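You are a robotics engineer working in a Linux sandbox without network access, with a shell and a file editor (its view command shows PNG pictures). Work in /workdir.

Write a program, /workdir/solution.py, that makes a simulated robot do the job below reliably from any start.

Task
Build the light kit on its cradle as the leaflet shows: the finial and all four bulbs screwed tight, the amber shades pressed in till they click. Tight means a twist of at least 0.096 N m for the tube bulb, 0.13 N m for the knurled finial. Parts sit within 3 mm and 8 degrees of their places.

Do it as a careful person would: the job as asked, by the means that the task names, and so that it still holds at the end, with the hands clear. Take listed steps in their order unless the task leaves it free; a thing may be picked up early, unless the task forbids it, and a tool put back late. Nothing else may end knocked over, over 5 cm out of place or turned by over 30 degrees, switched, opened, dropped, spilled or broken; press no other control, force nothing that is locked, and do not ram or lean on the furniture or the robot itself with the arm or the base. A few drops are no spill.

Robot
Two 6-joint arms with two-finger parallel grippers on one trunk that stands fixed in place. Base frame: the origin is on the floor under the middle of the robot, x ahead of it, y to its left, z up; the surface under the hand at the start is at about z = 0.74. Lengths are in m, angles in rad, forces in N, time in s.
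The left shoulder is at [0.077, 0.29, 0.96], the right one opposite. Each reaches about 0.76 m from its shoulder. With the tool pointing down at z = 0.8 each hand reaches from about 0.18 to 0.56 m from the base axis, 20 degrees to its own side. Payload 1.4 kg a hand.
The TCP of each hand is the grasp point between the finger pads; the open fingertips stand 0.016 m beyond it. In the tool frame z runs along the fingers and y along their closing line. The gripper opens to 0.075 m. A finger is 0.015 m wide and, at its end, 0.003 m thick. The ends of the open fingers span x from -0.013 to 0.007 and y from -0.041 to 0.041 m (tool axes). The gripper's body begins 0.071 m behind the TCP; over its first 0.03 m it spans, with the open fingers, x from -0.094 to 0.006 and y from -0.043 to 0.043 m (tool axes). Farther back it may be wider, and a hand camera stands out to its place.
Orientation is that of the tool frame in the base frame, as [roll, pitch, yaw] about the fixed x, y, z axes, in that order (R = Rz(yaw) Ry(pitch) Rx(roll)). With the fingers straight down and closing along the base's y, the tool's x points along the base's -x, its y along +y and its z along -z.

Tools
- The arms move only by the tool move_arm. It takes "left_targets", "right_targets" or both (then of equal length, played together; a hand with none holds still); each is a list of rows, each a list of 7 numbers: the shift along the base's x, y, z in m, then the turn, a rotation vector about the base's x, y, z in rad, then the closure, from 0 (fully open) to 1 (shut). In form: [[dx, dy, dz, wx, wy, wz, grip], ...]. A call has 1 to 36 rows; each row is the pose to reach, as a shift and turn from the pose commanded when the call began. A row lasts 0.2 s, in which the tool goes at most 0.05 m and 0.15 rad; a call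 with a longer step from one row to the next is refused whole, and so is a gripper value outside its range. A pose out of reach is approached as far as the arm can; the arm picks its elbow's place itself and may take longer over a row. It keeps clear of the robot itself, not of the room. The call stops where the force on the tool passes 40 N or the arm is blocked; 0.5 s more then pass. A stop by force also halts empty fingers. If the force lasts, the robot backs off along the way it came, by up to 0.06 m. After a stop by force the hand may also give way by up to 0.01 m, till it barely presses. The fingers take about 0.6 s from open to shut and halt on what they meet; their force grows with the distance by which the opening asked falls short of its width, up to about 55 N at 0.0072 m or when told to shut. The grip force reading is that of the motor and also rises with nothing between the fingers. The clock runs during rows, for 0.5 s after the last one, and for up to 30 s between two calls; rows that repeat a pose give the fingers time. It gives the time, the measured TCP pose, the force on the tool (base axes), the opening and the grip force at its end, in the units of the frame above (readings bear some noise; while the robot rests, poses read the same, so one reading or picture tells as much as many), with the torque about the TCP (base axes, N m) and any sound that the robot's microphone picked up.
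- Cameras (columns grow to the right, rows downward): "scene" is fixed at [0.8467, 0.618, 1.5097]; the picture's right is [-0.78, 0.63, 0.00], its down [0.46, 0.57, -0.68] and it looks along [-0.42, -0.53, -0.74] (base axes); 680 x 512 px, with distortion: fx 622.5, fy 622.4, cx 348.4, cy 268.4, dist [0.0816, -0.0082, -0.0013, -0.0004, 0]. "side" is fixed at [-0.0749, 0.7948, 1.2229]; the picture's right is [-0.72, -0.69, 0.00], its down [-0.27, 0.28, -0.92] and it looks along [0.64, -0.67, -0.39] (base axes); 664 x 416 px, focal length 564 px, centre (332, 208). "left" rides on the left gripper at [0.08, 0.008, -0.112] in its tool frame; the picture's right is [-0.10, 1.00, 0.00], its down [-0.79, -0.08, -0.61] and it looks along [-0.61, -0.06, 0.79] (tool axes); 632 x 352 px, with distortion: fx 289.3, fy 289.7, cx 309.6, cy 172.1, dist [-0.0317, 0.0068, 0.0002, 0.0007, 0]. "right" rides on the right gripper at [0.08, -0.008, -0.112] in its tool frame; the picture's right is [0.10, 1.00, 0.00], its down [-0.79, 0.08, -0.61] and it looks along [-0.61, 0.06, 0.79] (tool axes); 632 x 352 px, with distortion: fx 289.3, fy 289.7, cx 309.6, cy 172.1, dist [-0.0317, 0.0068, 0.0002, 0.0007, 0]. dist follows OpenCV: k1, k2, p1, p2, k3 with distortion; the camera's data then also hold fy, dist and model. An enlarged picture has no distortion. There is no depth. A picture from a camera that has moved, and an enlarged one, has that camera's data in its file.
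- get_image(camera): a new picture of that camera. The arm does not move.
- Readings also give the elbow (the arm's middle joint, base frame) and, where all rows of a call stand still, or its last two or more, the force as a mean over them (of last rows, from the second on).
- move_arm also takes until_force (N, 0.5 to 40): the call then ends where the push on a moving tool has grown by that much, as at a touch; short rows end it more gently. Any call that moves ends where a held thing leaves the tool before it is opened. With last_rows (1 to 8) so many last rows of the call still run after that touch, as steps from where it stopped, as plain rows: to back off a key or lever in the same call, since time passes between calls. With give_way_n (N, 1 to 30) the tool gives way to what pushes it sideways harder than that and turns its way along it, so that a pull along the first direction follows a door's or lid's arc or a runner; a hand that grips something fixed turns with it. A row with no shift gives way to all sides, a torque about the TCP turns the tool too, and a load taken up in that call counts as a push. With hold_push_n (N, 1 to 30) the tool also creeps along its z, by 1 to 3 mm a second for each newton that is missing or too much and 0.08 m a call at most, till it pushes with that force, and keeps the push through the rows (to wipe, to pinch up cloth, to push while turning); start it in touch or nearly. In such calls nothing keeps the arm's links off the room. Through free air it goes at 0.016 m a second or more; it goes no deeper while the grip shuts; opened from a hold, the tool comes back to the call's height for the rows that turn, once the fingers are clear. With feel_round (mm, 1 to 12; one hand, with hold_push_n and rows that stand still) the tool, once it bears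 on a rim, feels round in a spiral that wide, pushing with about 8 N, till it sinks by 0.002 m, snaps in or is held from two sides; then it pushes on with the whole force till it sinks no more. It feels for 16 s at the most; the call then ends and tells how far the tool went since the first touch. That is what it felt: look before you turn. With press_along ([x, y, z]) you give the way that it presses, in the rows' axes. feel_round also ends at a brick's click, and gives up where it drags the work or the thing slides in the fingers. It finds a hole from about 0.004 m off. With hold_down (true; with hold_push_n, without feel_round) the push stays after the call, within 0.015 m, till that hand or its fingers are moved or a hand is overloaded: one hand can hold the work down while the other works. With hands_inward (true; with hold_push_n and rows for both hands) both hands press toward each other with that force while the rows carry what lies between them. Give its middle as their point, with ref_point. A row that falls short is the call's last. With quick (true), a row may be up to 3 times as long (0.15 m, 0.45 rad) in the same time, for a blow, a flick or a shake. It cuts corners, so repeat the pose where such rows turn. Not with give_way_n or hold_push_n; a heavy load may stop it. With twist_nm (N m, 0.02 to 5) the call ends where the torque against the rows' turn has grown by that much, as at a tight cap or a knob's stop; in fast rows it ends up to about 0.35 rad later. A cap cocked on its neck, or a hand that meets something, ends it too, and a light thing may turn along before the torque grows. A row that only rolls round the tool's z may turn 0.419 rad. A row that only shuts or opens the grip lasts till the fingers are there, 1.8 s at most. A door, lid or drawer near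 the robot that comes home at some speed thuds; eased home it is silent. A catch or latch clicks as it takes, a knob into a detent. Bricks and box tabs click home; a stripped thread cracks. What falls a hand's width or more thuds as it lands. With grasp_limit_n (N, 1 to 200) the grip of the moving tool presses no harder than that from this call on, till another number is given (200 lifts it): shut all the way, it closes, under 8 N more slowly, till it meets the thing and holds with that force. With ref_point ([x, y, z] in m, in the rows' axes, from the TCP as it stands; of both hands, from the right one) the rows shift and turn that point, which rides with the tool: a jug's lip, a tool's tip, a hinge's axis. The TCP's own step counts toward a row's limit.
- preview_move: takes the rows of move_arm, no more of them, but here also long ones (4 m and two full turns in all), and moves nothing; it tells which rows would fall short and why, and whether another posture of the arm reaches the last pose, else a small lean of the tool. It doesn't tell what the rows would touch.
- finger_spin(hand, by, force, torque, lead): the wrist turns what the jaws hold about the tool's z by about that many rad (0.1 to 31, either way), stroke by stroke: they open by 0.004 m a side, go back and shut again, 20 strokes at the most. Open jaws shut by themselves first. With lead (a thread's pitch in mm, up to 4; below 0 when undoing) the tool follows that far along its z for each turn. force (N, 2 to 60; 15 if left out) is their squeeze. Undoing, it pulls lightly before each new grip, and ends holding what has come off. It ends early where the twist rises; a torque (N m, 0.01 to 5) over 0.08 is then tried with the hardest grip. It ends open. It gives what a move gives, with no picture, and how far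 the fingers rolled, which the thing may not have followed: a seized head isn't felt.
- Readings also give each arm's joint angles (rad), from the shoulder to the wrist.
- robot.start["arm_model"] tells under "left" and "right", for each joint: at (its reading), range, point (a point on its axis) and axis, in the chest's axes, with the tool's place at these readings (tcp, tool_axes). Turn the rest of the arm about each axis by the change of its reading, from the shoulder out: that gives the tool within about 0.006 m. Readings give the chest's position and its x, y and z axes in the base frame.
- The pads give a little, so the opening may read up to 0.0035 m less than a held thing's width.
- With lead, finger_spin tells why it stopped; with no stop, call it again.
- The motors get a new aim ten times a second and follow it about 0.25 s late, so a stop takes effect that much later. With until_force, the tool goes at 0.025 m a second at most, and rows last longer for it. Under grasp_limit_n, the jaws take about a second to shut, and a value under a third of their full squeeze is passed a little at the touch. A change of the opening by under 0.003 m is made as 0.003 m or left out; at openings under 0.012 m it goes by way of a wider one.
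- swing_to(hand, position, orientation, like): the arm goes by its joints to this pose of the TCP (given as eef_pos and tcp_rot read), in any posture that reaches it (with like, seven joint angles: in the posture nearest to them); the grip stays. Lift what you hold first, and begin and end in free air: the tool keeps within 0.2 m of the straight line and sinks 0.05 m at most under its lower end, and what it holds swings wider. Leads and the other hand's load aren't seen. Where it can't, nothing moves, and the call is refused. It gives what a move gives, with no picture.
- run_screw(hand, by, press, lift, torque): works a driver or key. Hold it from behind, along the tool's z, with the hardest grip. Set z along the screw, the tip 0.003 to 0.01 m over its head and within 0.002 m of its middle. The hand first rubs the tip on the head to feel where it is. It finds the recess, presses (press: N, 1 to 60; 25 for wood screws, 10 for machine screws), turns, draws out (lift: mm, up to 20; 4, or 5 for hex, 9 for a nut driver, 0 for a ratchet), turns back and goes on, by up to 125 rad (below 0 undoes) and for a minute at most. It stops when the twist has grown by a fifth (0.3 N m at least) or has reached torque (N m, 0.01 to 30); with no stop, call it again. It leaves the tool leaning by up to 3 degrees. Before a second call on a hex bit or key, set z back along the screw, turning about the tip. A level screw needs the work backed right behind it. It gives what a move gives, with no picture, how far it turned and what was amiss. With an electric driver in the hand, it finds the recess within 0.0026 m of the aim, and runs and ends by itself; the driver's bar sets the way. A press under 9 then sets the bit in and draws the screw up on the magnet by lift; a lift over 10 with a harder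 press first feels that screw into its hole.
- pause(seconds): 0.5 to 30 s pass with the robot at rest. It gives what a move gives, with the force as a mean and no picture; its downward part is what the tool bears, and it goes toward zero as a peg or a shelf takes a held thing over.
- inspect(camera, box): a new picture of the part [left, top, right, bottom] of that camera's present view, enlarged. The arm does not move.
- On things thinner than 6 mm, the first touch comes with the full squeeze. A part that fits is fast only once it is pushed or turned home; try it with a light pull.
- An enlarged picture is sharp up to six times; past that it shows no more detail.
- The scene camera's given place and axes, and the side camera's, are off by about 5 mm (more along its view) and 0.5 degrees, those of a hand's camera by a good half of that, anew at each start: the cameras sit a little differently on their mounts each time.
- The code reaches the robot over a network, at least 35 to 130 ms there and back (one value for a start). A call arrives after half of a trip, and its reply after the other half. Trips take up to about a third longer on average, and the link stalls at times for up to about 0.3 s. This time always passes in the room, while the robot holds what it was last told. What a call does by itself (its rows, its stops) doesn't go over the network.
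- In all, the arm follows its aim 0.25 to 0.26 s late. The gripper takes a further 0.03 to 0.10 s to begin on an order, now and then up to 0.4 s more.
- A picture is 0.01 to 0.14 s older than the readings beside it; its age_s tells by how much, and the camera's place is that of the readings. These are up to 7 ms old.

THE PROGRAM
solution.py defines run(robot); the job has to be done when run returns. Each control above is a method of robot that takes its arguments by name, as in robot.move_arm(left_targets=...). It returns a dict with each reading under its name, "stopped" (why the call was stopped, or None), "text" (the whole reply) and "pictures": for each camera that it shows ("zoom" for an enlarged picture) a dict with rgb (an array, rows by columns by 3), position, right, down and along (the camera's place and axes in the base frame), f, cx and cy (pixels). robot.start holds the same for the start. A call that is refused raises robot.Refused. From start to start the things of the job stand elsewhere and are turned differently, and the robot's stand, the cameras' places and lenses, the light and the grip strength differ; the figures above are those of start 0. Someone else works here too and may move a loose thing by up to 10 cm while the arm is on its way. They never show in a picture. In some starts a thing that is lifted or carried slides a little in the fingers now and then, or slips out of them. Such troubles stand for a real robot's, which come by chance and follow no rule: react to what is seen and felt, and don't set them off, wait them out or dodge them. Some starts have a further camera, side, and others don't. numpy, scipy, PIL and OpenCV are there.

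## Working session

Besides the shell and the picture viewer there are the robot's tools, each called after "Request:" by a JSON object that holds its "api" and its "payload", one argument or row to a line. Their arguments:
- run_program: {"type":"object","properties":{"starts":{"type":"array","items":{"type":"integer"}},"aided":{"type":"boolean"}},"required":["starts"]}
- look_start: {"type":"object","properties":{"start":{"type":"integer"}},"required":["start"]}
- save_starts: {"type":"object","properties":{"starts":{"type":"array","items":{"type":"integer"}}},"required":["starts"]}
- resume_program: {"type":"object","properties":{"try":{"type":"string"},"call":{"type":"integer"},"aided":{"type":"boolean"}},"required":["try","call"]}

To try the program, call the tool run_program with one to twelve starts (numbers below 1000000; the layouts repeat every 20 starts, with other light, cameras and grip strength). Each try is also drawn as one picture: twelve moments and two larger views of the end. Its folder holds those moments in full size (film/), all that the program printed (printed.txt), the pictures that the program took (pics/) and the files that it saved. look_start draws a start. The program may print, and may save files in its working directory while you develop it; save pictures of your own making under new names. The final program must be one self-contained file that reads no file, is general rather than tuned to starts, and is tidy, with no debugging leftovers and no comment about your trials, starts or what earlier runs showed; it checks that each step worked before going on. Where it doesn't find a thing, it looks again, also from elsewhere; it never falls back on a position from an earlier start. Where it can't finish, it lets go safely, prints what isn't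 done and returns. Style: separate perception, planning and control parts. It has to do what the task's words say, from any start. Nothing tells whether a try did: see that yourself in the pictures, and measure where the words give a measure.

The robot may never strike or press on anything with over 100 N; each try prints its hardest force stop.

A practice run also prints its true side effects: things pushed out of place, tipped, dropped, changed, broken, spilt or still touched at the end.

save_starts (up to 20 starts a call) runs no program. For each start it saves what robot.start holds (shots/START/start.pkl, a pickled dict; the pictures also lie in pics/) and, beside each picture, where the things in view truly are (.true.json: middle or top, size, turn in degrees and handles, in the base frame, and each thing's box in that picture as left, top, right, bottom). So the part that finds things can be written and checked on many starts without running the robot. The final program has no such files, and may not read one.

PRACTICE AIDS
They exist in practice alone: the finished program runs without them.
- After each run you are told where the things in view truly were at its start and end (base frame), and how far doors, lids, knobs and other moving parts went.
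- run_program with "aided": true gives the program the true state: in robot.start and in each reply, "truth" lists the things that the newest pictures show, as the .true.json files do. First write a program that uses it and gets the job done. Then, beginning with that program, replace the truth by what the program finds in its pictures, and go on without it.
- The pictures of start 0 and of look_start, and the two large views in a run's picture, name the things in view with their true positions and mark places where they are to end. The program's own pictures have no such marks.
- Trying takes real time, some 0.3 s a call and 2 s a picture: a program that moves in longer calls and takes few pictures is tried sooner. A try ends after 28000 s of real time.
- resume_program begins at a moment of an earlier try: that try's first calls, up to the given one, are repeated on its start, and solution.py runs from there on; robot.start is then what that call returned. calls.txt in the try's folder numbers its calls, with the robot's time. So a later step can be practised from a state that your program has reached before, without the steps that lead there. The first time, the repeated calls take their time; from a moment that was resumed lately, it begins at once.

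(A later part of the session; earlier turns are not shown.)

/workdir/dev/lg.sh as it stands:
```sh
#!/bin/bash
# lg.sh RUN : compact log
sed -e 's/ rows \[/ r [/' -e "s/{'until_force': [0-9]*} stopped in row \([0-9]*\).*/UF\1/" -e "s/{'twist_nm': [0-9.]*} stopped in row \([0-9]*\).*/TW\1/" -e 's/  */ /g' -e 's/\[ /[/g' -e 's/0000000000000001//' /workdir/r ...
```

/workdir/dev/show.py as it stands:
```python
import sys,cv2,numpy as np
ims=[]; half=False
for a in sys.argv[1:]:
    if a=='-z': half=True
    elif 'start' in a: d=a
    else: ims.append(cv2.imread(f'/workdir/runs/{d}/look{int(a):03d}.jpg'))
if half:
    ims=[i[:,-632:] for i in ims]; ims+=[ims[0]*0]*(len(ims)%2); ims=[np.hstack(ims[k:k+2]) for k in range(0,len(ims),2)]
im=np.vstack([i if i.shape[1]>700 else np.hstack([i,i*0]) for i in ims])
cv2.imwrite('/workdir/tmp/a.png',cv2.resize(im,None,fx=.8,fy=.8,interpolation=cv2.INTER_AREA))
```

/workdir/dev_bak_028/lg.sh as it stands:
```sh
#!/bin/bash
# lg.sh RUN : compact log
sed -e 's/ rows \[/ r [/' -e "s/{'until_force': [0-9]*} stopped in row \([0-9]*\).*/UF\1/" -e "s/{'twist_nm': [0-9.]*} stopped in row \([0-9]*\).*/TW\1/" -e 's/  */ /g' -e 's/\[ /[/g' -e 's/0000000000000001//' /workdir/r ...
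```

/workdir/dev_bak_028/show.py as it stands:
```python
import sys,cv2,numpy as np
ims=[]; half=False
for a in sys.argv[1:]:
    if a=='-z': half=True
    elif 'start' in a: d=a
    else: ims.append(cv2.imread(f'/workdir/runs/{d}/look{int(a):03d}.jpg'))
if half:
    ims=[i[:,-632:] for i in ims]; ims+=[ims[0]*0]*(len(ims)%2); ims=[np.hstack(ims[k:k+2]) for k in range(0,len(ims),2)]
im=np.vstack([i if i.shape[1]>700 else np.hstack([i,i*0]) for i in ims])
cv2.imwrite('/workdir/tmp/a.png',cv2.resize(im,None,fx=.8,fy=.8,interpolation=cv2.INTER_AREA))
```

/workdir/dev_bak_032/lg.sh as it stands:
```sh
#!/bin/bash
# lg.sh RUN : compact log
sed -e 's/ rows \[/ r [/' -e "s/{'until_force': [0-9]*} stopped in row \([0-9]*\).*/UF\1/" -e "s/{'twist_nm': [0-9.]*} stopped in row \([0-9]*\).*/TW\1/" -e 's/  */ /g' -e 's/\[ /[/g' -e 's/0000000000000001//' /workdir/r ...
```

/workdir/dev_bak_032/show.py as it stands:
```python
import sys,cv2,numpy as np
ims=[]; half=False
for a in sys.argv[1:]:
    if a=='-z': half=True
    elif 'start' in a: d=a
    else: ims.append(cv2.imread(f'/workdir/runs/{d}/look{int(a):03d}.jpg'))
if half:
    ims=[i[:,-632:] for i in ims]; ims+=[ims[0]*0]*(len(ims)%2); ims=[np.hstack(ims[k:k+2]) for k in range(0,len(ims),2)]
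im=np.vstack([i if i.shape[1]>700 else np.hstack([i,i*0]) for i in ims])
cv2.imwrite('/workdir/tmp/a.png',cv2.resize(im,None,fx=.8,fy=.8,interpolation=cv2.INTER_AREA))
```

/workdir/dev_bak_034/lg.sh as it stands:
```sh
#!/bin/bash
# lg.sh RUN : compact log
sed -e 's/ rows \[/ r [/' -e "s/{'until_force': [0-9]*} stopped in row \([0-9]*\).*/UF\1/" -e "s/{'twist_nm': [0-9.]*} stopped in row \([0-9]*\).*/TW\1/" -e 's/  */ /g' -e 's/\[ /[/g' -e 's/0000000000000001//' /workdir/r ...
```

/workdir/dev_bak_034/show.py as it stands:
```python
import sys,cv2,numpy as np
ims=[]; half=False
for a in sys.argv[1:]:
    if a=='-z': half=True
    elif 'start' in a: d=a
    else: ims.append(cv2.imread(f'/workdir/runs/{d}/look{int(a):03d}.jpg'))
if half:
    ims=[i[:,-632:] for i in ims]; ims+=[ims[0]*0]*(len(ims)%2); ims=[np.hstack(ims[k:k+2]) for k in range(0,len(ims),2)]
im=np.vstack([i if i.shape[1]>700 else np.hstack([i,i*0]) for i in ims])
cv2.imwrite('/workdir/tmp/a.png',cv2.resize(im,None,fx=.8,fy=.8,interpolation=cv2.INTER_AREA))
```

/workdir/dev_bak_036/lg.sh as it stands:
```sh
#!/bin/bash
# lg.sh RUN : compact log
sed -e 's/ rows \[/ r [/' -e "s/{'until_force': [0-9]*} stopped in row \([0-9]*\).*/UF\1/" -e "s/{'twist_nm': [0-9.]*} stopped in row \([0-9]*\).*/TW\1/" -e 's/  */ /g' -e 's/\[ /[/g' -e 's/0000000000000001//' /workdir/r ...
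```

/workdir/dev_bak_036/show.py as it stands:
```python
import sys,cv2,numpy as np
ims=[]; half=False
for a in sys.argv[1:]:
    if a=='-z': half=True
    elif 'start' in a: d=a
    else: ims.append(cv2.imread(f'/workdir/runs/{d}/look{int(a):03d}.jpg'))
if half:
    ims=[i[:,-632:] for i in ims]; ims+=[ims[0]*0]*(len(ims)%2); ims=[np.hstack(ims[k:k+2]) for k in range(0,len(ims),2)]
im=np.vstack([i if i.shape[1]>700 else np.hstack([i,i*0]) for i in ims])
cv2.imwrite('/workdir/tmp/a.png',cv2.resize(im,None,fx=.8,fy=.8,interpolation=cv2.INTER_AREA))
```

Request:
{"api": "run_program", "payload": {
  "starts": [92,93,94,95,96,97,98,99,100,101,102,103]
}}

```text
start 92: the program ran to its end; ended at 1682 s after 1123 calls; force stops 0; side effects: none; picture: runs/036_start92/film.png
truly, at the start (base frame, m): shade cup middle [0.593, -0.02, 0.755], turned -90.0 degrees; socket sleeve middle [0.413, 0.47, 0.766], turned -90.0 degrees; shade cup middle [0.593, -0.11, 0.755], turned -90.0 degrees; socket sleeve middle [0.413, 0.412, 0.766], turned -90.0 degrees; shade cup middle [0.503, -0.02, 0.755], turned -90.0 degrees; socket sleeve middle [0.413, 0.354, 0.766], turned -90.0 degrees; shade cup middle [0.503, -0.11, 0.755], turned -90.0 degrees; socket sleeve middle [0.413, 0.296, 0.766], turned -90.0 degrees; center cap middle [0.383, 0.16, 0.756], turned -90.0 degrees; finial neck middle [0.383, 0.228, 0.76], turned -90.0 degrees; tube bulb middle [0.413, 0.035, 0.79], turned 90.0 degrees; amber shade middle [0.593, 0.43, 0.799], turned 90.0 degrees; tube bulb middle [0.413, -0.028, 0.79], turned 90.0 degrees; amber shade middle [0.593, 0.335, 0.799], turned 90.0 degrees; tube bulb middle [0.413, -0.091, 0.79], turned 90.0 degrees; amber shade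 middle [0.498, 0.43, 0.799], turned 90.0 degrees
truly, at the end (base frame, m): shade cup middle [0.449, 0.235, 0.801], turned -84.0 degrees; socket sleeve middle [0.597, 0.087, 0.815], turned -135.0 degrees; shade cup middle [0.449, 0.087, 0.801], turned -64.0 degrees; socket sleeve middle [0.598, 0.235, 0.815], turned -114.0 degrees; shade cup middle [0.598, 0.235, 0.801], turned -11.0 degrees; socket sleeve middle [0.449, 0.235, 0.815], turned -89.0 degrees; shade cup middle [0.598, 0.087, 0.801], turned -24.0 degrees; socket sleeve middle [0.449, 0.087, 0.815], turned -124.0 degrees; center cap middle [0.524, 0.161, 0.808], turned -85.0 degrees; finial neck middle [0.523, 0.161, 0.826], turned -99.0 degrees; tube bulb middle [0.449, 0.235, 0.856], turned -89.0 degrees; amber shade middle [0.598, 0.087, 0.848], turned 96.0 degrees; tube bulb middle [0.449, 0.087, 0.856], turned -145.0 degrees; amber shade middle [0.449, 0.087, 0.848], turned 55.0 degrees; tube bulb middle [0.597, 0.235, 0.856], turned -175.0 degrees; amber shade middle [0.598, 0.235, 0.848], turned 48.0 degrees
1123 calls 1682 s; 19 done; The light kit is built.

start 93: the program ran to its end; ended at 1740 s after 1131 calls; force stops 0; side effects: none; picture: runs/036_start93/film.png
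truly, at the start (base frame, m): shade cup middle [0.593, -0.02, 0.755], turned -90.0 degrees; socket sleeve middle [0.413, 0.47, 0.766], turned -90.0 degrees; shade cup middle [0.593, -0.11, 0.755], turned -90.0 degrees; socket sleeve middle [0.413, 0.412, 0.766], turned -90.0 degrees; shade cup middle [0.503, -0.02, 0.755], turned -90.0 degrees; socket sleeve middle [0.413, 0.354, 0.766], turned -90.0 degrees; shade cup middle [0.503, -0.11, 0.755], turned -90.0 degrees; socket sleeve middle [0.413, 0.296, 0.766], turned -90.0 degrees; center cap middle [0.383, 0.16, 0.756], turned -90.0 degrees; finial neck middle [0.383, 0.228, 0.76], turned -90.0 degrees; tube bulb middle [0.413, 0.035, 0.79], turned 90.0 degrees; amber shade middle [0.593, 0.43, 0.799], turned 90.0 degrees; tube bulb middle [0.413, -0.028, 0.79], turned 90.0 degrees; amber shade middle [0.593, 0.335, 0.799], turned 90.0 degrees; tube bulb middle [0.413, -0.091, 0.79], turned 90.0 degrees; amber shade middle [0.498, 0.43, 0.799], turned 90.0 degrees
truly, at the end (base frame, m): shade cup middle [0.449, 0.234, 0.801], turned -16.0 degrees; socket sleeve middle [0.596, 0.086, 0.815], turned -135.0 degrees; shade cup middle [0.449, 0.086, 0.801], turned -65.0 degrees; socket sleeve middle [0.597, 0.235, 0.815], turned -112.0 degrees; shade cup middle [0.597, 0.086, 0.801], turned -101.0 degrees; socket sleeve middle [0.449, 0.234, 0.815], turned -90.0 degrees; shade cup middle [0.597, 0.234, 0.801], turned 15.0 degrees; socket sleeve middle [0.448, 0.086, 0.815], turned -131.0 degrees; center cap middle [0.522, 0.159, 0.808], turned -80.0 degrees; finial neck middle [0.522, 0.161, 0.826], turned -100.0 degrees; tube bulb middle [0.448, 0.235, 0.856], turned -86.0 degrees; amber shade middle [0.597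, 0.234, 0.848], turned 52.0 degrees; tube bulb middle [0.448, 0.086, 0.856], turned -144.0 degrees; amber shade middle [0.449, 0.086, 0.848], turned 55.0 degrees; tube bulb middle [0.597, 0.234, 0.856], turned -169.0 degrees; amber shade middle [0.597, 0.086, 0.848], turned 58.0 degrees
1131 calls 1740 s; 19 done; The light kit is built.

start 94: the program ran to its end; ended at 1677 s after 1183 calls; force stops 0; side effects: none; picture: runs/036_start94/film.png
truly, at the start (base frame, m): shade cup middle [0.593, -0.02, 0.755], turned -90.0 degrees; socket sleeve middle [0.413, 0.47, 0.766], turned -90.0 degrees; shade cup middle [0.593, -0.11, 0.755], turned -90.0 degrees; socket sleeve middle [0.413, 0.412, 0.766], turned -90.0 degrees; shade cup middle [0.503, -0.02, 0.755], turned -90.0 degrees; socket sleeve middle [0.413, 0.354, 0.766], turned -90.0 degrees; shade cup middle [0.503, -0.11, 0.755], turned -90.0 degrees; socket sleeve middle [0.413, 0.296, 0.766], turned -90.0 degrees; center cap middle [0.383, 0.16, 0.756], turned -90.0 degrees; finial neck middle [0.383, 0.228, 0.76], turned -90.0 degrees; tube bulb middle [0.413, 0.035, 0.79], turned 90.0 degrees; amber shade middle [0.593, 0.43, 0.799], turned 90.0 degrees; tube bulb middle [0.413, -0.028, 0.79], turned 90.0 degrees; amber shade middle [0.593, 0.335, 0.799], turned 90.0 degrees; tube bulb middle [0.413, -0.091, 0.79], turned 90.0 degrees; amber shade middle [0.498, 0.43, 0.799], turned 90.0 degrees
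truly, at the end (base frame, m): shade cup middle [0.449, 0.235, 0.801], turned -15.0 degrees; socket sleeve middle [0.596, 0.087, 0.815], turned -138.0 degrees; shade cup middle [0.449, 0.086, 0.801], turned -75.0 degrees; socket sleeve middle [0.597, 0.235, 0.815], turned -118.0 degrees; shade cup middle [0.597, 0.086, 0.801], turned -101.0 degrees; socket sleeve middle [0.449, 0.235, 0.815], turned -90.0 degrees; shade cup middle [0.597, 0.234, 0.801], turned 13.0 degrees; socket sleeve middle [0.448, 0.086, 0.815], turned -146.0 degrees; center cap middle [0.522, 0.162, 0.808], turned -64.0 degrees; finial neck middle [0.522, 0.161, 0.826], turned -96.0 degrees; tube bulb middle [0.449, 0.235, 0.856], turned -85.0 degrees; amber shade middle [0.597, 0.234, 0.848], turned 52.0 degrees; tube bulb middle [0.448, 0.087, 0.856], turned -145.0 degrees; amber shade middle [0.449, 0.235, 0.848], turned 75.0 degrees; tube bulb middle [0.597, 0.235, 0.856], turned -165.0 degrees; amber shade middle [0.597, 0.086, 0.848], turned 59.0 degrees
1183 calls 1677 s; 19 done;  the cap isn't where it should be; The light kit is built.

start 95: the program ran to its end; ended at 1823 s after 1283 calls; force stops 0; side effects: none; picture: runs/036_start95/film.png
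truly, at the start (base frame, m): shade cup middle [0.593, -0.02, 0.755], turned -90.0 degrees; socket sleeve middle [0.413, 0.47, 0.766], turned -90.0 degrees; shade cup middle [0.593, -0.11, 0.755], turned -90.0 degrees; socket sleeve middle [0.413, 0.412, 0.766], turned -90.0 degrees; shade cup middle [0.503, -0.02, 0.755], turned -90.0 degrees; socket sleeve middle [0.413, 0.354, 0.766], turned -90.0 degrees; shade cup middle [0.503, -0.11, 0.755], turned -90.0 degrees; socket sleeve middle [0.413, 0.296, 0.766], turned -90.0 degrees; center cap middle [0.383, 0.16, 0.756], turned -90.0 degrees; finial neck middle [0.383, 0.228, 0.76], turned -90.0 degrees; tube bulb middle [0.413, 0.035, 0.79], turned 90.0 degrees; amber shade middle [0.593, 0.43, 0.799], turned 90.0 degrees; tube bulb middle [0.413, -0.028, 0.79], turned 90.0 degrees; amber shade middle [0.593, 0.335, 0.799], turned 90.0 degrees; tube bulb middle [0.413, -0.091, 0.79], turned 90.0 degrees; amber shade middle [0.498, 0.43, 0.799], turned 90.0 degrees
truly, at the end (base frame, m): shade cup middle [0.449, 0.234, 0.801], turned -10.0 degrees; socket sleeve middle [0.596, 0.086, 0.815], turned -135.0 degrees; shade cup middle [0.449, 0.086, 0.801], turned -66.0 degrees; socket sleeve middle [0.597, 0.235, 0.815], turned -115.0 degrees; shade cup middle [0.597, 0.086, 0.801], turned -101.0 degrees; socket sleeve middle [0.448, 0.087, 0.815], turned -112.0 degrees; shade cup middle [0.597, 0.234, 0.801], turned 15.0 degrees; socket sleeve middle [0.449, 0.235, 0.815], turned -100.0 degrees; center cap middle [0.523, 0.161, 0.808], turned -80.0 degrees; finial neck middle [0.522, 0.161, 0.826], turned -95.0 degrees; tube bulb middle [0.448, 0.235, 0.856], turned -92.0 degrees; amber shade middle [0.597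, 0.234, 0.848], turned 50.0 degrees; tube bulb middle [0.448, 0.087, 0.856], turned -150.0 degrees; amber shade middle [0.449, 0.234, 0.848], turned 75.0 degrees; tube bulb middle [0.597, 0.235, 0.856], turned -169.0 degrees; amber shade middle [0.597, 0.086, 0.848], turned 55.0 degrees
1283 calls 1823 s; 19 done;  the cup left the fingers;  a part has been moved;  the left hand is off its line; The light kit is built.

start 96: the program ran to its end; ended at 1711 s after 1241 calls; force stops 0; side effects: none; picture: runs/036_start96/film.png
truly, at the start (base frame, m): shade cup middle [0.593, -0.02, 0.755], turned -90.0 degrees; socket sleeve middle [0.413, 0.47, 0.766], turned -90.0 degrees; shade cup middle [0.593, -0.11, 0.755], turned -90.0 degrees; socket sleeve middle [0.413, 0.412, 0.766], turned -90.0 degrees; shade cup middle [0.503, -0.02, 0.755], turned -90.0 degrees; socket sleeve middle [0.413, 0.354, 0.766], turned -90.0 degrees; shade cup middle [0.503, -0.11, 0.755], turned -90.0 degrees; socket sleeve middle [0.413, 0.296, 0.766], turned -90.0 degrees; center cap middle [0.383, 0.16, 0.756], turned -90.0 degrees; finial neck middle [0.383, 0.228, 0.76], turned -90.0 degrees; tube bulb middle [0.413, 0.035, 0.79], turned 90.0 degrees; amber shade middle [0.593, 0.43, 0.799], turned 90.0 degrees; tube bulb middle [0.413, -0.028, 0.79], turned 90.0 degrees; amber shade middle [0.593, 0.335, 0.799], turned 90.0 degrees; tube bulb middle [0.413, -0.091, 0.79], turned 90.0 degrees; amber shade middle [0.498, 0.43, 0.799], turned 90.0 degrees
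truly, at the end (base frame, m): shade cup middle [0.448, 0.236, 0.801], turned -19.0 degrees; socket sleeve middle [0.597, 0.086, 0.815], turned -135.0 degrees; shade cup middle [0.449, 0.086, 0.801], turned -75.0 degrees; socket sleeve middle [0.597, 0.235, 0.815], turned -110.0 degrees; shade cup middle [0.597, 0.086, 0.801], turned -99.0 degrees; socket sleeve middle [0.448, 0.235, 0.815], turned -92.0 degrees; shade cup middle [0.597, 0.234, 0.801], turned 4.0 degrees; socket sleeve middle [0.448, 0.086, 0.815], turned -125.0 degrees; center cap middle [0.522, 0.16, 0.808], turned -81.0 degrees; finial neck middle [0.523, 0.161, 0.826], turned -104.0 degrees; tube bulb middle [0.448, 0.235, 0.856], turned -75.0 degrees; amber shade middle [0.597, 0.234, 0.848], turned 60.0 degrees; tube bulb middle [0.448, 0.086, 0.856], turned -170.0 degrees; amber shade middle [0.449, 0.086, 0.848], turned 81.0 degrees; tube bulb middle [0.597, 0.234, 0.856], turned 149.0 degrees; amber shade middle [0.597, 0.086, 0.848], turned 58.0 degrees
1241 calls 1711 s; 19 done;  the cap left the fingers; The light kit is built.

start 97: the program ran to its end; ended at 601 s after 454 calls; force stops 0; side effects: none; picture: runs/036_start97/film.png
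truly, at the start (base frame, m): shade cup middle [0.593, -0.02, 0.755], turned -90.0 degrees; socket sleeve middle [0.413, 0.47, 0.766], turned -90.0 degrees; shade cup middle [0.593, -0.11, 0.755], turned -90.0 degrees; socket sleeve middle [0.413, 0.412, 0.766], turned -90.0 degrees; shade cup middle [0.503, -0.02, 0.755], turned -90.0 degrees; socket sleeve middle [0.413, 0.354, 0.766], turned -90.0 degrees; shade cup middle [0.503, -0.11, 0.755], turned -90.0 degrees; socket sleeve middle [0.413, 0.296, 0.766], turned -90.0 degrees; center cap middle [0.383, 0.16, 0.756], turned -90.0 degrees; finial neck middle [0.383, 0.228, 0.76], turned -90.0 degrees; tube bulb middle [0.413, 0.035, 0.79], turned 90.0 degrees; amber shade middle [0.593, 0.43, 0.799], turned 90.0 degrees; tube bulb middle [0.413, -0.028, 0.79], turned 90.0 degrees; amber shade middle [0.593, 0.335, 0.799], turned 90.0 degrees; tube bulb middle [0.413, -0.091, 0.79], turned 90.0 degrees; amber shade middle [0.498, 0.43, 0.799], turned 90.0 degrees
truly, at the end (base frame, m): shade cup middle [0.647, -0.032, 0.755], turned -88.0 degrees; socket sleeve middle [0.447, 0.45, 0.766], turned -88.0 degrees; shade cup middle [0.651, -0.122, 0.755], turned -88.0 degrees; socket sleeve middle [0.45, 0.392, 0.766], turned -88.0 degrees; shade cup middle [0.557, -0.036, 0.755], turned -88.0 degrees; socket sleeve middle [0.452, 0.334, 0.766], turned -88.0 degrees; shade cup middle [0.561, -0.126, 0.755], turned -88.0 degrees; socket sleeve middle [0.453, 0.277, 0.766], turned -88.0 degrees; center cap middle [0.562, 0.141, 0.82], turned -82.0 degrees; finial neck middle [0.564, 0.141, 0.838], turned -98.0 degrees; tube bulb middle [0.466, 0.015, 0.79], turned 92.0 degrees; amber shade middle [0.629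, 0.417, 0.799], turned 92.0 degrees; tube bulb middle [0.468, -0.048, 0.79], turned 92.0 degrees; amber shade middle [0.633, 0.323, 0.799], turned 92.0 degrees; tube bulb middle [0.471, -0.11, 0.79], turned 92.0 degrees; amber shade middle [0.534, 0.414, 0.799], turned 92.0 degrees
454 calls 601 s; 2 done;  the fingers missed the finial;  the finial isn't where it should be;  the finial isn't where it should be;  the finial isn't where it should be;  the left hand doesn't get to its place;  the left hand doesn't get to its place;  the left hand was out of reach;  the left hand doesn't get to its place; Not done: finial, far right cup, far left cup, near right cup, near left cup, far right sleeve, far

start 98: the program ran to its end; ended at 1831 s after 1263 calls; force stops 0; side effects: none; picture: runs/036_start98/film.png
truly, at the start (base frame, m): shade cup middle [0.593, -0.02, 0.755], turned -90.0 degrees; socket sleeve middle [0.413, 0.47, 0.766], turned -90.0 degrees; shade cup middle [0.593, -0.11, 0.755], turned -90.0 degrees; socket sleeve middle [0.413, 0.412, 0.766], turned -90.0 degrees; shade cup middle [0.503, -0.02, 0.755], turned -90.0 degrees; socket sleeve middle [0.413, 0.354, 0.766], turned -90.0 degrees; shade cup middle [0.503, -0.11, 0.755], turned -90.0 degrees; socket sleeve middle [0.413, 0.296, 0.766], turned -90.0 degrees; center cap middle [0.383, 0.16, 0.756], turned -90.0 degrees; finial neck middle [0.383, 0.228, 0.76], turned -90.0 degrees; tube bulb middle [0.413, 0.035, 0.79], turned 90.0 degrees; amber shade middle [0.593, 0.43, 0.799], turned 90.0 degrees; tube bulb middle [0.413, -0.028, 0.79], turned 90.0 degrees; amber shade middle [0.593, 0.335, 0.799], turned 90.0 degrees; tube bulb middle [0.413, -0.091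, 0.79], turned 90.0 degrees; amber shade middle [0.498, 0.43, 0.799], turned 90.0 degrees
truly, at the end (base frame, m): shade cup middle [0.449, 0.234, 0.801], turned -15.0 degrees; socket sleeve middle [0.597, 0.086, 0.815], turned -134.0 degrees; shade cup middle [0.447, 0.087, 0.801], turned -76.0 degrees; socket sleeve middle [0.597, 0.234, 0.815], turned -109.0 degrees; shade cup middle [0.596, 0.086, 0.801], turned -98.0 degrees; socket sleeve middle [0.449, 0.234, 0.815], turned -91.0 degrees; shade cup middle [0.598, 0.234, 0.801], turned 6.0 degrees; socket sleeve middle [0.448, 0.087, 0.815], turned -132.0 degrees; center cap middle [0.522, 0.161, 0.808], turned -81.0 degrees; finial neck middle [0.522, 0.159, 0.826], turned -87.0 degrees; tube bulb middle [0.448, 0.235, 0.856], turned -83.0 degrees; amber shade middle [0.598, 0.234, 0.848], turned 51.0 degrees; tube bulb middle [0.448, 0.086, 0.856], turned -165.0 degrees; amber shade middle [0.449, 0.234, 0.848], turned 105.0 degrees; tube bulb middle [0.597, 0.234, 0.856], turned -175.0 degrees; amber shade middle [0.596, 0.086, 0.848], turned 58.0 degrees
1263 calls 1831 s; 19 done;  the sleeve doesn't go down onto the near right sleeve; The light kit is built.

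start 99: the program ran to its end; ended at 753 s after 615 calls; force stops 0; side effects: none; picture: runs/036_start99/film.png
truly, at the start (base frame, m): shade cup middle [0.593, -0.02, 0.755], turned -90.0 degrees; socket sleeve middle [0.413, 0.47, 0.766], turned -90.0 degrees; shade cup middle [0.593, -0.11, 0.755], turned -90.0 degrees; socket sleeve middle [0.413, 0.412, 0.766], turned -90.0 degrees; shade cup middle [0.503, -0.02, 0.755], turned -90.0 degrees; socket sleeve middle [0.413, 0.354, 0.766], turned -90.0 degrees; shade cup middle [0.503, -0.11, 0.755], turned -90.0 degrees; socket sleeve middle [0.413, 0.296, 0.766], turned -90.0 degrees; center cap middle [0.383, 0.16, 0.756], turned -90.0 degrees; finial neck middle [0.383, 0.228, 0.76], turned -90.0 degrees; tube bulb middle [0.413, 0.035, 0.79], turned 90.0 degrees; amber shade middle [0.593, 0.43, 0.799], turned 90.0 degrees; tube bulb middle [0.413, -0.028, 0.79], turned 90.0 degrees; amber shade middle [0.593, 0.335, 0.799], turned 90.0 degrees; tube bulb middle [0.413, -0.091, 0.79], turned 90.0 degrees; amber shade middle [0.498, 0.43, 0.799], turned 90.0 degrees
truly, at the end (base frame, m): shade cup middle [0.593, -0.02, 0.755], turned -90.0 degrees; socket sleeve middle [0.413, 0.47, 0.766], turned -90.0 degrees; shade cup middle [0.611, -0.117, 0.755], turned -86.0 degrees; socket sleeve middle [0.413, 0.412, 0.766], turned -90.0 degrees; shade cup middle [0.597, 0.084, 0.801], turned -99.0 degrees; socket sleeve middle [0.413, 0.354, 0.766], turned -90.0 degrees; shade cup middle [0.597, 0.233, 0.801], turned 21.0 degrees; socket sleeve middle [0.413, 0.296, 0.766], turned -90.0 degrees; center cap middle [0.523, 0.16, 0.808], turned -81.0 degrees; finial neck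 middle [0.522, 0.16, 0.826], turned -96.0 degrees; tube bulb middle [0.413, 0.035, 0.79], turned 90.0 degrees; amber shade middle [0.593, 0.43, 0.799], turned 90.0 degrees; tube bulb middle [0.413, -0.028, 0.79], turned 90.0 degrees; amber shade middle [0.593, 0.335, 0.799], turned 90.0 degrees; tube bulb middle [0.413, -0.091, 0.79], turned 90.0 degrees; amber shade middle [0.498, 0.43, 0.799], turned 90.0 degrees
615 calls 753 s; 5 done;  the cup left the fingers;  the cup doesn't go down onto the near right cup;  the cup doesn't go down onto the near right cup;  the right hand doesn't get to its place;  the right hand doesn't get to its place;  the right hand doesn't get to its place;  the cup slid in the fingers;  the right hand doesn't get to its place; Not done: near right cup, near left cup, far right sleeve, far left sleeve, near right sleeve, near

start 100: the program ran to its end; ended at 1744 s after 1181 calls; force stops 0; side effects: none; picture: runs/036_start100/film.png
truly, at the start (base frame, m): shade cup middle [0.593, -0.02, 0.755], turned -90.0 degrees; socket sleeve middle [0.413, 0.47, 0.766], turned -90.0 degrees; shade cup middle [0.593, -0.11, 0.755], turned -90.0 degrees; socket sleeve middle [0.413, 0.412, 0.766], turned -90.0 degrees; shade cup middle [0.503, -0.02, 0.755], turned -90.0 degrees; socket sleeve middle [0.413, 0.354, 0.766], turned -90.0 degrees; shade cup middle [0.503, -0.11, 0.755], turned -90.0 degrees; socket sleeve middle [0.413, 0.296, 0.766], turned -90.0 degrees; center cap middle [0.383, 0.16, 0.756], turned -90.0 degrees; finial neck middle [0.383, 0.228, 0.76], turned -90.0 degrees; tube bulb middle [0.413, 0.035, 0.79], turned 90.0 degrees; amber shade middle [0.593, 0.43, 0.799], turned 90.0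 degrees; tube bulb middle [0.413, -0.028, 0.79], turned 90.0 degrees; amber shade middle [0.593, 0.335, 0.799], turned 90.0 degrees; tube bulb middle [0.413, -0.091, 0.79], turned 90.0 degrees; amber shade middle [0.498, 0.43, 0.799], turned 90.0 degrees
truly, at the end (base frame, m): shade cup middle [0.45, 0.234, 0.801], turned -16.0 degrees; socket sleeve middle [0.597, 0.085, 0.815], turned -133.0 degrees; shade cup middle [0.448, 0.087, 0.801], turned -66.0 degrees; socket sleeve middle [0.596, 0.234, 0.815], turned -111.0 degrees; shade cup middle [0.597, 0.085, 0.801], turned -98.0 degrees; socket sleeve middle [0.449, 0.235, 0.815], turned -90.0 degrees; shade cup middle [0.596, 0.235, 0.801], turned 18.0 degrees; socket sleeve middle [0.448, 0.087, 0.815], turned -145.0 degrees; center cap middle [0.523, 0.161, 0.808], turned -84.0 degrees; finial neck middle [0.523, 0.16, 0.826], turned -96.0 degrees; tube bulb middle [0.449, 0.235, 0.856], turned -85.0 degrees; amber shade middle [0.596, 0.235, 0.848], turned 50.0 degrees; tube bulb middle [0.448, 0.086, 0.856], turned -145.0 degrees; amber shade middle [0.45, 0.234, 0.848], turned 105.0 degrees; tube bulb middle [0.597, 0.234, 0.856], turned -172.0 degrees; amber shade middle [0.597, 0.085, 0.848], turned 60.0 degrees
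1181 calls 1744 s; 19 done;  the cup left the fingers; The light kit is built.

start 101: the program ran to its end; ended at 2491 s after 1366 calls; force stops 0; side effects: none; picture: runs/036_start101/film.png
truly, at the start (base frame, m): shade cup middle [0.593, -0.02, 0.755], turned -90.0 degrees; socket sleeve middle [0.413, 0.47, 0.766], turned -90.0 degrees; shade cup middle [0.593, -0.11, 0.755], turned -90.0 degrees; socket sleeve middle [0.413, 0.412, 0.766], turned -90.0 degrees; shade cup middle [0.503, -0.02, 0.755], turned -90.0 degrees; socket sleeve middle [0.413, 0.354, 0.766], turned -90.0 degrees; shade cup middle [0.503, -0.11, 0.755], turned -90.0 degrees; socket sleeve middle [0.413, 0.296, 0.766], turned -90.0 degrees; center cap middle [0.383, 0.16, 0.756], turned -90.0 degrees; finial neck middle [0.383, 0.228, 0.76], turned -90.0 degrees; tube bulb middle [0.413, 0.035, 0.79], turned 90.0 degrees; amber shade middle [0.593, 0.43, 0.799], turned 90.0 degrees; tube bulb middle [0.413, -0.028, 0.79], turned 90.0 degrees; amber shade middle [0.593, 0.335, 0.799], turned 90.0 degrees; tube bulb middle [0.413, -0.091, 0.79], turned 90.0 degrees; amber shade middle [0.498, 0.43, 0.799], turned 90.0 degrees
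truly, at the end (base frame, m): shade cup middle [0.45, 0.234, 0.801], turned -86.0 degrees; socket sleeve middle [0.597, 0.084, 0.815], turned -135.0 degrees; shade cup middle [0.449, 0.086, 0.801], turned -75.0 degrees; socket sleeve middle [0.598, 0.233, 0.815], turned -115.0 degrees; shade cup middle [0.598, 0.233, 0.801], turned -16.0 degrees; socket sleeve middle [0.45, 0.234, 0.815], turned -89.0 degrees; shade cup middle [0.597, 0.084, 0.801], turned -28.0 degrees; socket sleeve middle [0.449, 0.086, 0.815], turned -131.0 degrees; center cap middle [0.524, 0.16, 0.808], turned -80.0 degrees; finial neck middle [0.524, 0.159, 0.826], turned -96.0 degrees; tube bulb middle [0.449, 0.085, 0.856], turned -155.0 degrees; amber shade middle [0.593, 0.43, 0.799], turned 90.0 degrees; tube bulb middle [0.598, 0.233, 0.856], turned -170.0 degrees; amber shade middle [0.593, 0.335, 0.799], turned 90.0 degrees; tube bulb middle [0.597, 0.085, 0.856], turned 129.0 degrees; amber shade middle [0.498, 0.43, 0.799], turned 90.0 degrees
1366 calls 2491 s; 14 done;  the cup left the fingers;  the bulb isn't where it should be;  no bulb is within reach;  no bulb is within reach;  no bulb is within reach;  no bulb is within reach;  no bulb is within reach;  no bulb is within reach; Not done: near left bulb, far right shade, far left shade, near right shade, near left shade

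start 102: the program ran to its end; ended at 1662 s after 1172 calls; force stops 1, the hardest at 40 N; side effects: none; picture: runs/036_start102/film.png
truly, at the start (base frame, m): shade cup middle [0.593, -0.02, 0.755], turned -90.0 degrees; socket sleeve middle [0.413, 0.47, 0.766], turned -90.0 degrees; shade cup middle [0.593, -0.11, 0.755], turned -90.0 degrees; socket sleeve middle [0.413, 0.412, 0.766], turned -90.0 degrees; shade cup middle [0.503, -0.02, 0.755], turned -90.0 degrees; socket sleeve middle [0.413, 0.354, 0.766], turned -90.0 degrees; shade cup middle [0.503, -0.11, 0.755], turned -90.0 degrees; socket sleeve middle [0.413, 0.296, 0.766], turned -90.0 degrees; center cap middle [0.383, 0.16, 0.756], turned -90.0 degrees; finial neck middle [0.383, 0.228, 0.76], turned -90.0 degrees; tube bulb middle [0.413, 0.035, 0.79], turned 90.0 degrees; amber shade middle [0.593, 0.43, 0.799], turned 90.0 degrees; tube bulb middle [0.413, -0.028, 0.79], turned 90.0 degrees; amber shade middle [0.593, 0.335, 0.799], turned 90.0 degrees; tube bulb middle [0.413, -0.091, 0.79], turned 90.0 degrees; amber shade middle [0.498, 0.43, 0.799], turned 90.0 degrees
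truly, at the end (base frame, m): shade cup middle [0.449, 0.235, 0.801], turned -85.0 degrees; socket sleeve middle [0.597, 0.086, 0.815], turned -136.0 degrees; shade cup middle [0.449, 0.087, 0.801], turned -65.0 degrees; socket sleeve middle [0.598, 0.235, 0.815], turned -120.0 degrees; shade cup middle [0.599, 0.234, 0.801], turned -15.0 degrees; socket sleeve middle [0.449, 0.236, 0.815], turned -89.0 degrees; shade cup middle [0.598, 0.086, 0.801], turned -30.0 degrees; socket sleeve middle [0.449, 0.088, 0.815], turned -129.0 degrees; center cap middle [0.524, 0.161, 0.808], turned -87.0 degrees; finial neck middle [0.523, 0.162, 0.826], turned -99.0 degrees; tube bulb middle [0.449, 0.236, 0.856], turned -94.0 degrees; amber shade middle [0.598, 0.086, 0.848], turned 95.0 degrees; tube bulb middle [0.449, 0.087, 0.856], turned -146.0 degrees; amber shade middle [0.449, 0.087, 0.848], turned 55.0 degrees; tube bulb middle [0.598, 0.235, 0.856], turned -170.0 degrees; amber shade middle [0.599, 0.234, 0.848], turned 54.0 degrees
1172 calls 1662 s; 19 done; The light kit is built.

start 103: the program ran to its end; ended at 1860 s after 1300 calls; force stops 0; side effects: none; picture: runs/036_start103/film.png
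truly, at the start (base frame, m): shade cup middle [0.593, -0.02, 0.755], turned -90.0 degrees; socket sleeve middle [0.413, 0.47, 0.766], turned -90.0 degrees; shade cup middle [0.593, -0.11, 0.755], turned -90.0 degrees; socket sleeve middle [0.413, 0.412, 0.766], turned -90.0 degrees; shade cup middle [0.503, -0.02, 0.755], turned -90.0 degrees; socket sleeve middle [0.413, 0.354, 0.766], turned -90.0 degrees; shade cup middle [0.503, -0.11, 0.755], turned -90.0 degrees; socket sleeve middle [0.413, 0.296, 0.766], turned -90.0 degrees; center cap middle [0.383, 0.16, 0.756], turned -90.0 degrees; finial neck middle [0.383, 0.228, 0.76], turned -90.0 degrees; tube bulb middle [0.413, 0.035, 0.79], turned 90.0 degrees; amber shade middle [0.593, 0.43, 0.799], turned 90.0 degrees; tube bulb middle [0.413, -0.028, 0.79], turned 90.0 degrees; amber shade middle [0.593, 0.335, 0.799], turned 90.0 degrees; tube bulb middle [0.413, -0.091, 0.79], turned 90.0 degrees; amber shade middle [0.498, 0.43, 0.799], turned 90.0 degrees
truly, at the end (base frame, m): shade cup middle [0.449, 0.235, 0.801], turned -16.0 degrees; socket sleeve middle [0.598, 0.085, 0.815], turned -134.0 degrees; shade cup middle [0.45, 0.085, 0.801], turned -75.0 degrees; socket sleeve middle [0.598, 0.234, 0.815], turned -108.0 degrees; shade cup middle [0.598, 0.085, 0.801], turned -99.0 degrees; socket sleeve middle [0.45, 0.234, 0.815], turned -88.0 degrees; shade cup middle [0.599, 0.234, 0.801], turned 8.0 degrees; socket sleeve middle [0.45, 0.085, 0.815], turned -131.0 degrees; center cap middle [0.524, 0.161, 0.808], turned -85.0 degrees; finial neck middle [0.524, 0.16, 0.826], turned -95.0 degrees; tube bulb middle [0.449, 0.234, 0.856], turned -80.0 degrees; amber shade middle [0.599,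 0.234, 0.848], turned 52.0 degrees; tube bulb middle [0.449, 0.086, 0.856], turned -165.0 degrees; amber shade middle [0.449, 0.235, 0.848], turned -95.0 degrees; tube bulb middle [0.598, 0.234, 0.856], turned -178.0 degrees; amber shade middle [0.598, 0.085, 0.848], turned 60.0 degrees
1300 calls 1860 s; 19 done;  the neck left the fingers;  the shade left the fingers;  the shade isn't where it should be;  the shade left the fingers; The light kit is built.
```

```bash
cd /workdir; dev/lg.sh 036_start97 190 | grep -v -e rival -e 'lean ' | sed -n '/Done: neck/,$p' | head -90
```

```text
Done: neck
[109 132s] PLAN finial left [-140. -68.] c0.75 h9 l25 b11 -35/25 -20/25 [-110. 75.]
[112 136s] seen #42 finial [-140. -68.2 0. ] tilt [-0. 0.] sup 0.65
[116 141s] seen #43 finial [-139.9 -68.3 0.1] tilt [0. 0.] sup 0.36
[116 141s] line [0.88 2.43 -2.15 -0.67 -2.67 -1.27]
[122 146s] held #44 finial [-143.9 -67.2 32.6] tilt [0.8 -0.5] sup 0.63
[131 160s] over #46 finial [0.2 -0.2 101.8] tilt [-0. 0.1] sup 0.73
[132 161s] l 2 r [-1.23 -5.76 112.99] F [2.6 0.2 0.1] T [0. 0.06 0.01] w 20.9 g 54 UF2
[132 161s] down #46 finial [0.8 0.6 94.3] tilt [-0.3 0.1] sup 0.73
[134 161s] sits #47 finial [0.4 1.7 94.7] tilt [-0.4 -0.3] sup 0.84
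[141 174s] seen #48 finial [-0. -0.3 94.8] tilt [0.3 0.6] sup 0.85
[141 174s] PLAN finial left [-0. -0.] c0.59 h9 l20 b11 -20/20 -20/20 [-120. 90.]
[144 179s] seen #49 finial [0.2 0. 95. ] tilt [-0. 0.4] sup 0.98
[147 183s] seen #50 finial [0.2 0. 94.9] tilt [-0.2 0.3] sup 0.86
[147 183s] line [-1.33 0.4 -7.42 6.21 11.56 -3.07]
[150 190s] stroke 209.0 twist 0.04 0.00 w 20.5 z 94.9 sup 0.90
[161 211s] stroke 209.0 twist 0.04 0.00 w 20.5 z 94.1 sup 0.84
[170 229s] stroke 209.0 twist 0.02 0.00 w 20.9 z 93.4 sup 0.91
[179 248s] stroke 209.0 twist 0.05 0.00 w 20.9 z 92.7 sup 0.85
[188 267s] stroke 209.0 twist 0.03 0.00 w 20.9 z 92.0 sup 0.89
[197 286s] stroke 209.0 twist 0.03 0.00 w 20.5 z 91.2 sup 0.83
[206 304s] stroke 209.0 twist 0.01 0.00 w 20.5 z 90.5 sup 0.83
[215 323s] stroke 209.0 twist 0.05 0.00 w 20.5 z 89.7 sup 0.81
[228 345s] stroke 209.0 twist 0.03 0.00 w 20.9 z 89.1 sup 0.84
[237 364s] l 6 r [1.15 -0.47 107.18] F [2.5 0.1 1.1] T [-0.04 0.05 -0.04] w 20.5 g 54 TW6
0.06 0.06 0.15 0.09 0.07 0.06 -0.03 0.00 0.22 0.11 [247 374s] stroke 215.0 twist 0.11 0.22 w 20.2 [251 383s] SURPRISE 78 [-18 -8] [1.08 0.88]
z 88.2 sup 0.91
[258 390s] unsettled [1.1 -1.46 2.7 -0.35 -5.39 0.2 ] [1.72 1.05 5.94 -2.38 -15.66 -1.7 ]
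Setback: the fingers missed the finial
[262 393s] PLAN finial left [0. -0.] c0.62 h9 l20 b11 -20/20 -20/20 [-115. 80.]
[264 398s] SURPRISE 27 [24 20] [5.23 5.89]
[265 398s] look 61 left 1210 pts 0.17 shade0.07 bulb0.00 cup0.08 cup0.19
[265 398s] unseen #61 finial [0.2 -0.1 88.2] tilt [0. -0.2] sup 0.15
Setback: the finial isn't where it should be
[270 404s] look 62 left 1024 pts 0.31 shade0.17 bulb0.00 bulb0.04 shade0.18 bulb0.13 bulb0.07
[271 404s] audit bulb [-109.63 -251.27 3.29] sup 0.00 score 0.17
[272 404s] audit bulb [-109.76 -188.21 3.32] sup 0.04 score 0.16
[273 404s] audit bulb [-109.8 -125.17 3.36] sup 0.13 score 0.14
[274 404s] audit bulb [-109.4 -314.39 3.07] sup 0.07 score 0.12
[275 404s] fitted #63 finial [1.1 -0.2 94.8] tilt [-0. 0.] sup 0.88
[276 404s] look 64 left 611 pts 0.33 bulb0.00 bulb0.06
[276 404s] fitted #64 bulb [-110.8 -123. 6.9] tilt [3.8 -4.1] sup 0.79
[278 404s] look 65 left 520 pts 0.51 bulb0.00 bulb0.06
[278 404s] fitted #65 bulb [-84.2 -264.8 5.9] tilt [-0.23 0.81 0.55] sup 0.86
[278 404s] missing []
[278 404s] PLAN finial left [1. -0.] c0.82 h9 l25 b11 -20/25 -20/25 [-100. 60.]
[281 422s] look 66 left 1144 pts 0.16 cup0.25 shade0.17 cup0.17
[281 422s] unseen #66 finial [0.5 0. 94.8] tilt [-0. 0.] sup 0.10
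Setback: the finial isn't where it should be
[287 427s] fitted #68 finial [-1.6 0.9 94.8] tilt [-0. 0.] sup 0.74
[287 427s] missing []
[287 427s] PLAN finial left [-2. 1.] c0.86 h9 l25 b11 -20/25 -20/25 [-95. 55.]
[289 432s] JUMP finial 0.10>0.07 [0. 0. 4. 0. 0. 0.]
[290 432s] unseen #69 finial [-1.9 1.1 98.3] tilt [-0. 0.] sup 0.15
Setback: the finial isn't where it should be
[296 438s] fitted #71 finial [-2.9 1.7 94.6] tilt [-0. 0.] sup 0.79
[296 438s] missing []
[296 438s] PLAN finial left [-3. 2.] c0.97 h9 l25 b11 -20/25 -20/25 [-80. 45.]
[298 442s] JUMP finial 0.27>0.18 [3. 0. 0. 0. 0. 0.]
[299 442s] seen #72 finial [-0.3 0.6 92.8] tilt [-0.1 0.3] sup 0.81
[304 447s] seen #73 finial [0.3 0.1 91.8] tilt [-0.2 0.4] sup 0.65
[304 447s] line [-0.2 -0.75 -5.41 3.35 12.06 -3.17]
[309 452s] held #74 finial [-4.9 2.6 99.9] tilt [-1. 0.7] sup 0.54
[311 457s] SURPRISE 451 [-6 48] [1.09 1.06]
[312 457s] look 75 left 993 pts 0.15 sleeve0.11 sleeve0.01 cup0.00 shade0.11 shade0.01 sleeve0.04 sleeve0.12 shade0.12
[313 460s] bears [10.12 -7.31 7.5 -55.63 -39.01 19.2 ] [17.88 -2.15 17.08 -22.83 -89.53 11.74]
[314 460s] unsettled [19.27 -10.62 9.43 -68.29 -74.54 24.58] [0. 0. 0. 0. 0. 0.]
Setback: the left hand doesn't get to its place
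[332 477s] unsettled [-0.78 -0.24 -0.57 -4.58 4.28 -1.24] [-4.27 -1.4 -9.91 0.39 32.75 -4.25]
[332 477s] over #77 finial [1.2 0.4 97.4] tilt [-0.4 0.1] sup 0.79
[333 478s] l 1 r [-6.23 2.09 115.05] F [1.1 -1.3 -3.1] T [0.29 -0.01 0.02] w 20.5 g 55 UF1
[334 479s] l 1 r [-6.23 1.43 113.89] F [0.8 -1.7 -1.2] T [0.28 -0.01 0.01] w 20.5 g 54 UF1
[334 479s] down #77 finial [0.7 -1. 92.5] tilt [-0.5 -0.4] sup 0.79
[337 481s] JUMP finial 0.23>0.09 [-1. -4. 0. 0. 0. 0.]
[338 481s] seen #78 finial [0.6 -3.7 92. ] tilt [-1.2 -2.1] sup 0.87
[341 484s] fitted #80 finial [-2.3 -2.5 95.2] tilt [-0. -0.1] sup 0.64
[341 484s] missing []
[341 484s] PLAN finial left [-2. -2.] c1.13 h9 l30 b11 -20/30 -20/30 [-80. 40.]
[344 489s] seen #81 finial [-1. -3.5 94.6] tilt [-0.1 -0.1] sup 0.58
[348 493s] seen #82 finial [-0.3 -3.9 94.2] tilt [-0.1 -0.3] sup 0.63
[348 493s] line [-0.29 0.8 -0.8 2.77 0.01 2.56]
[352 498s] JUMP finial 0.28>0.07 [1.44 -0.53 -8.58 -23.81 -65.62 -0.76]
[353 498s] held #83 finial [-5. 1.7 98.2] tilt [-6.1 1.2] sup 0.89
[356 502s] look 84 left 996 pts 0.19 sleeve0.16 sleeve0.09 cup0.01 shade0.07 shade0.02 sleeve0.11 shade0.18 shade0.18
[369 515s] unsettled [-2.36 -0.25 -7.22 14.13 32.72 -3.84] [-0.54 2.73 -0.04 -0.68 1.73 9.36]
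[369 515s] over #85 finial [3.1 -0.1 109.8] tilt [-1.9 0.8] sup 0.84
[370 516s] l 3 r [-10.49 -0.66 109.6 ] F [-2.1 1.2 -6.6] T [-0.07 -0.03 0.01] w 20.5 g 54 UF2
[370 516s] down #85 finial [-7.1 2.5 86.8] tilt [1.4 -0.3] sup 0.84
[372 516s] look 86 left 961 pts 0.37 cup0.22
[372 516s] sits #86 finial [-7.6 2.5 86.9] tilt [0.9 -0.3] sup 0.82
```

View /workdir/runs/036_start97/film.png

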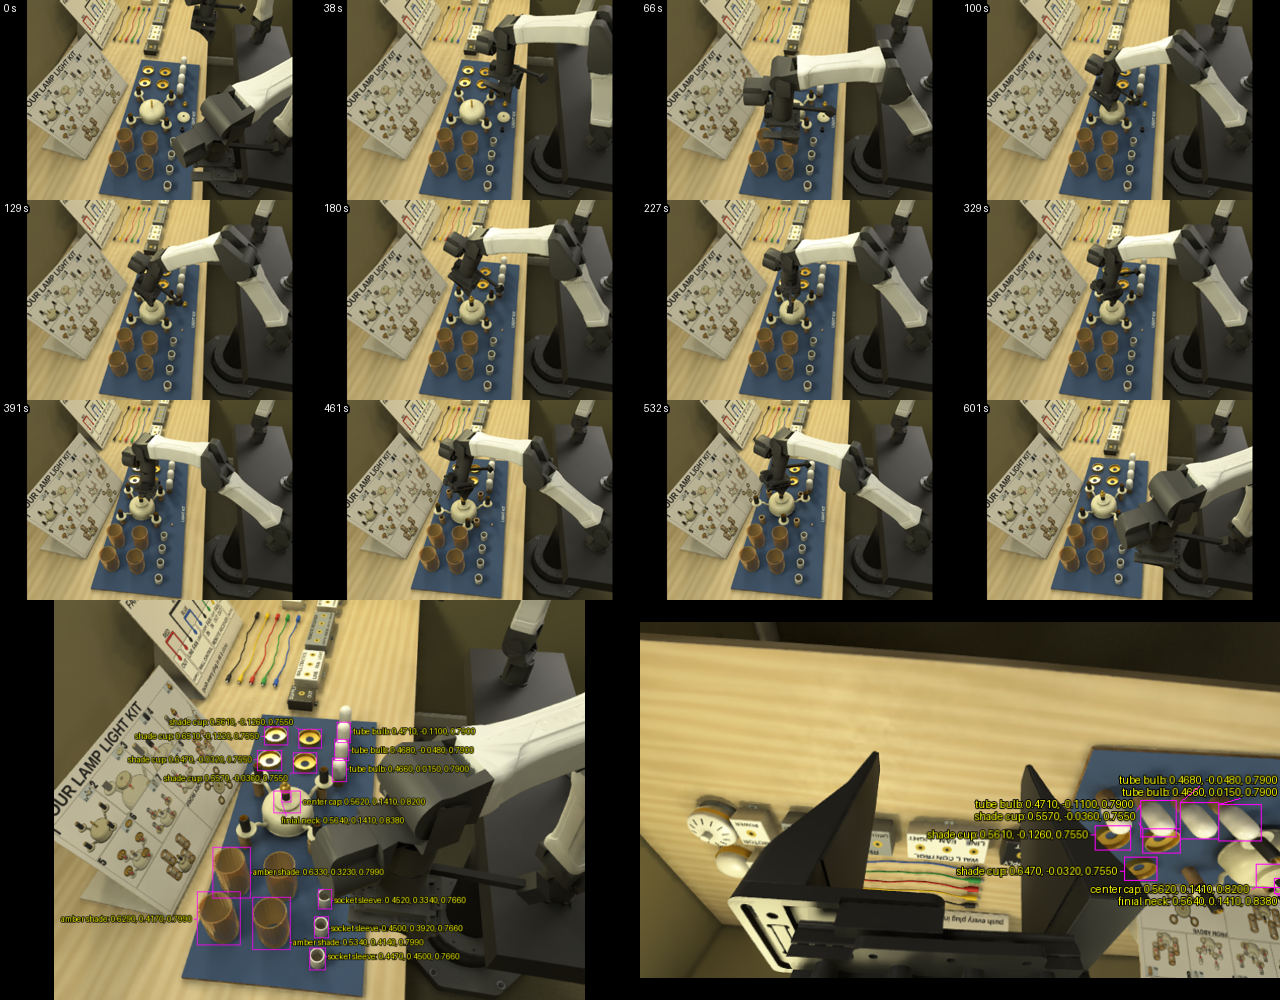

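```bash
cd /workdir && sed -n '228,268p' runs/036_start97/calls.txt | tr '\n' ';' | sed 's/ s move_arm/ m/g'; echo; python3 dev/show.py 036_start97 58 59 60 61 62; ls runs/036_start97/film
```

```text
228 344.7 m;229 345.7 m;230 351.1 m;231 352.9 m;232 353.0 s get_image;233 353.3 s inspect;234 355.1 m;235 356.1 m;236 361.9 m;237 363.9 m;238 365.0 m;239 366.2 m;240 367.2 m;241 368.2 m;242 369.2 m;243 370.2 m;244 371.2 m;245 372.2 m;246 373.4 m;247 374.4 m;248 375.4 m;249 380.9 m;250 382.6 m;251 382.7 s get_image;252 382.9 s inspect;253 385.1 m;254 386.0 m;255 386.8 m;256 387.9 m;257 388.8 m;258 389.7 m;259 390.6 m;260 390.7 s get_image;261 391.7 m;262 393.3 m;263 398.3 m;264 398.4 s get_image;265 398.6 s inspect;266 399.6 s get_image;267 400.4 m;268 402.1 m;
00_0s.png
01_38s.png
02_66s.png
03_100s.png
04_129s.png
05_180s.png
06_227s.png
07_329s.png
08_391s.png
09_461s.png
10_532s.png
11_601s.png
```

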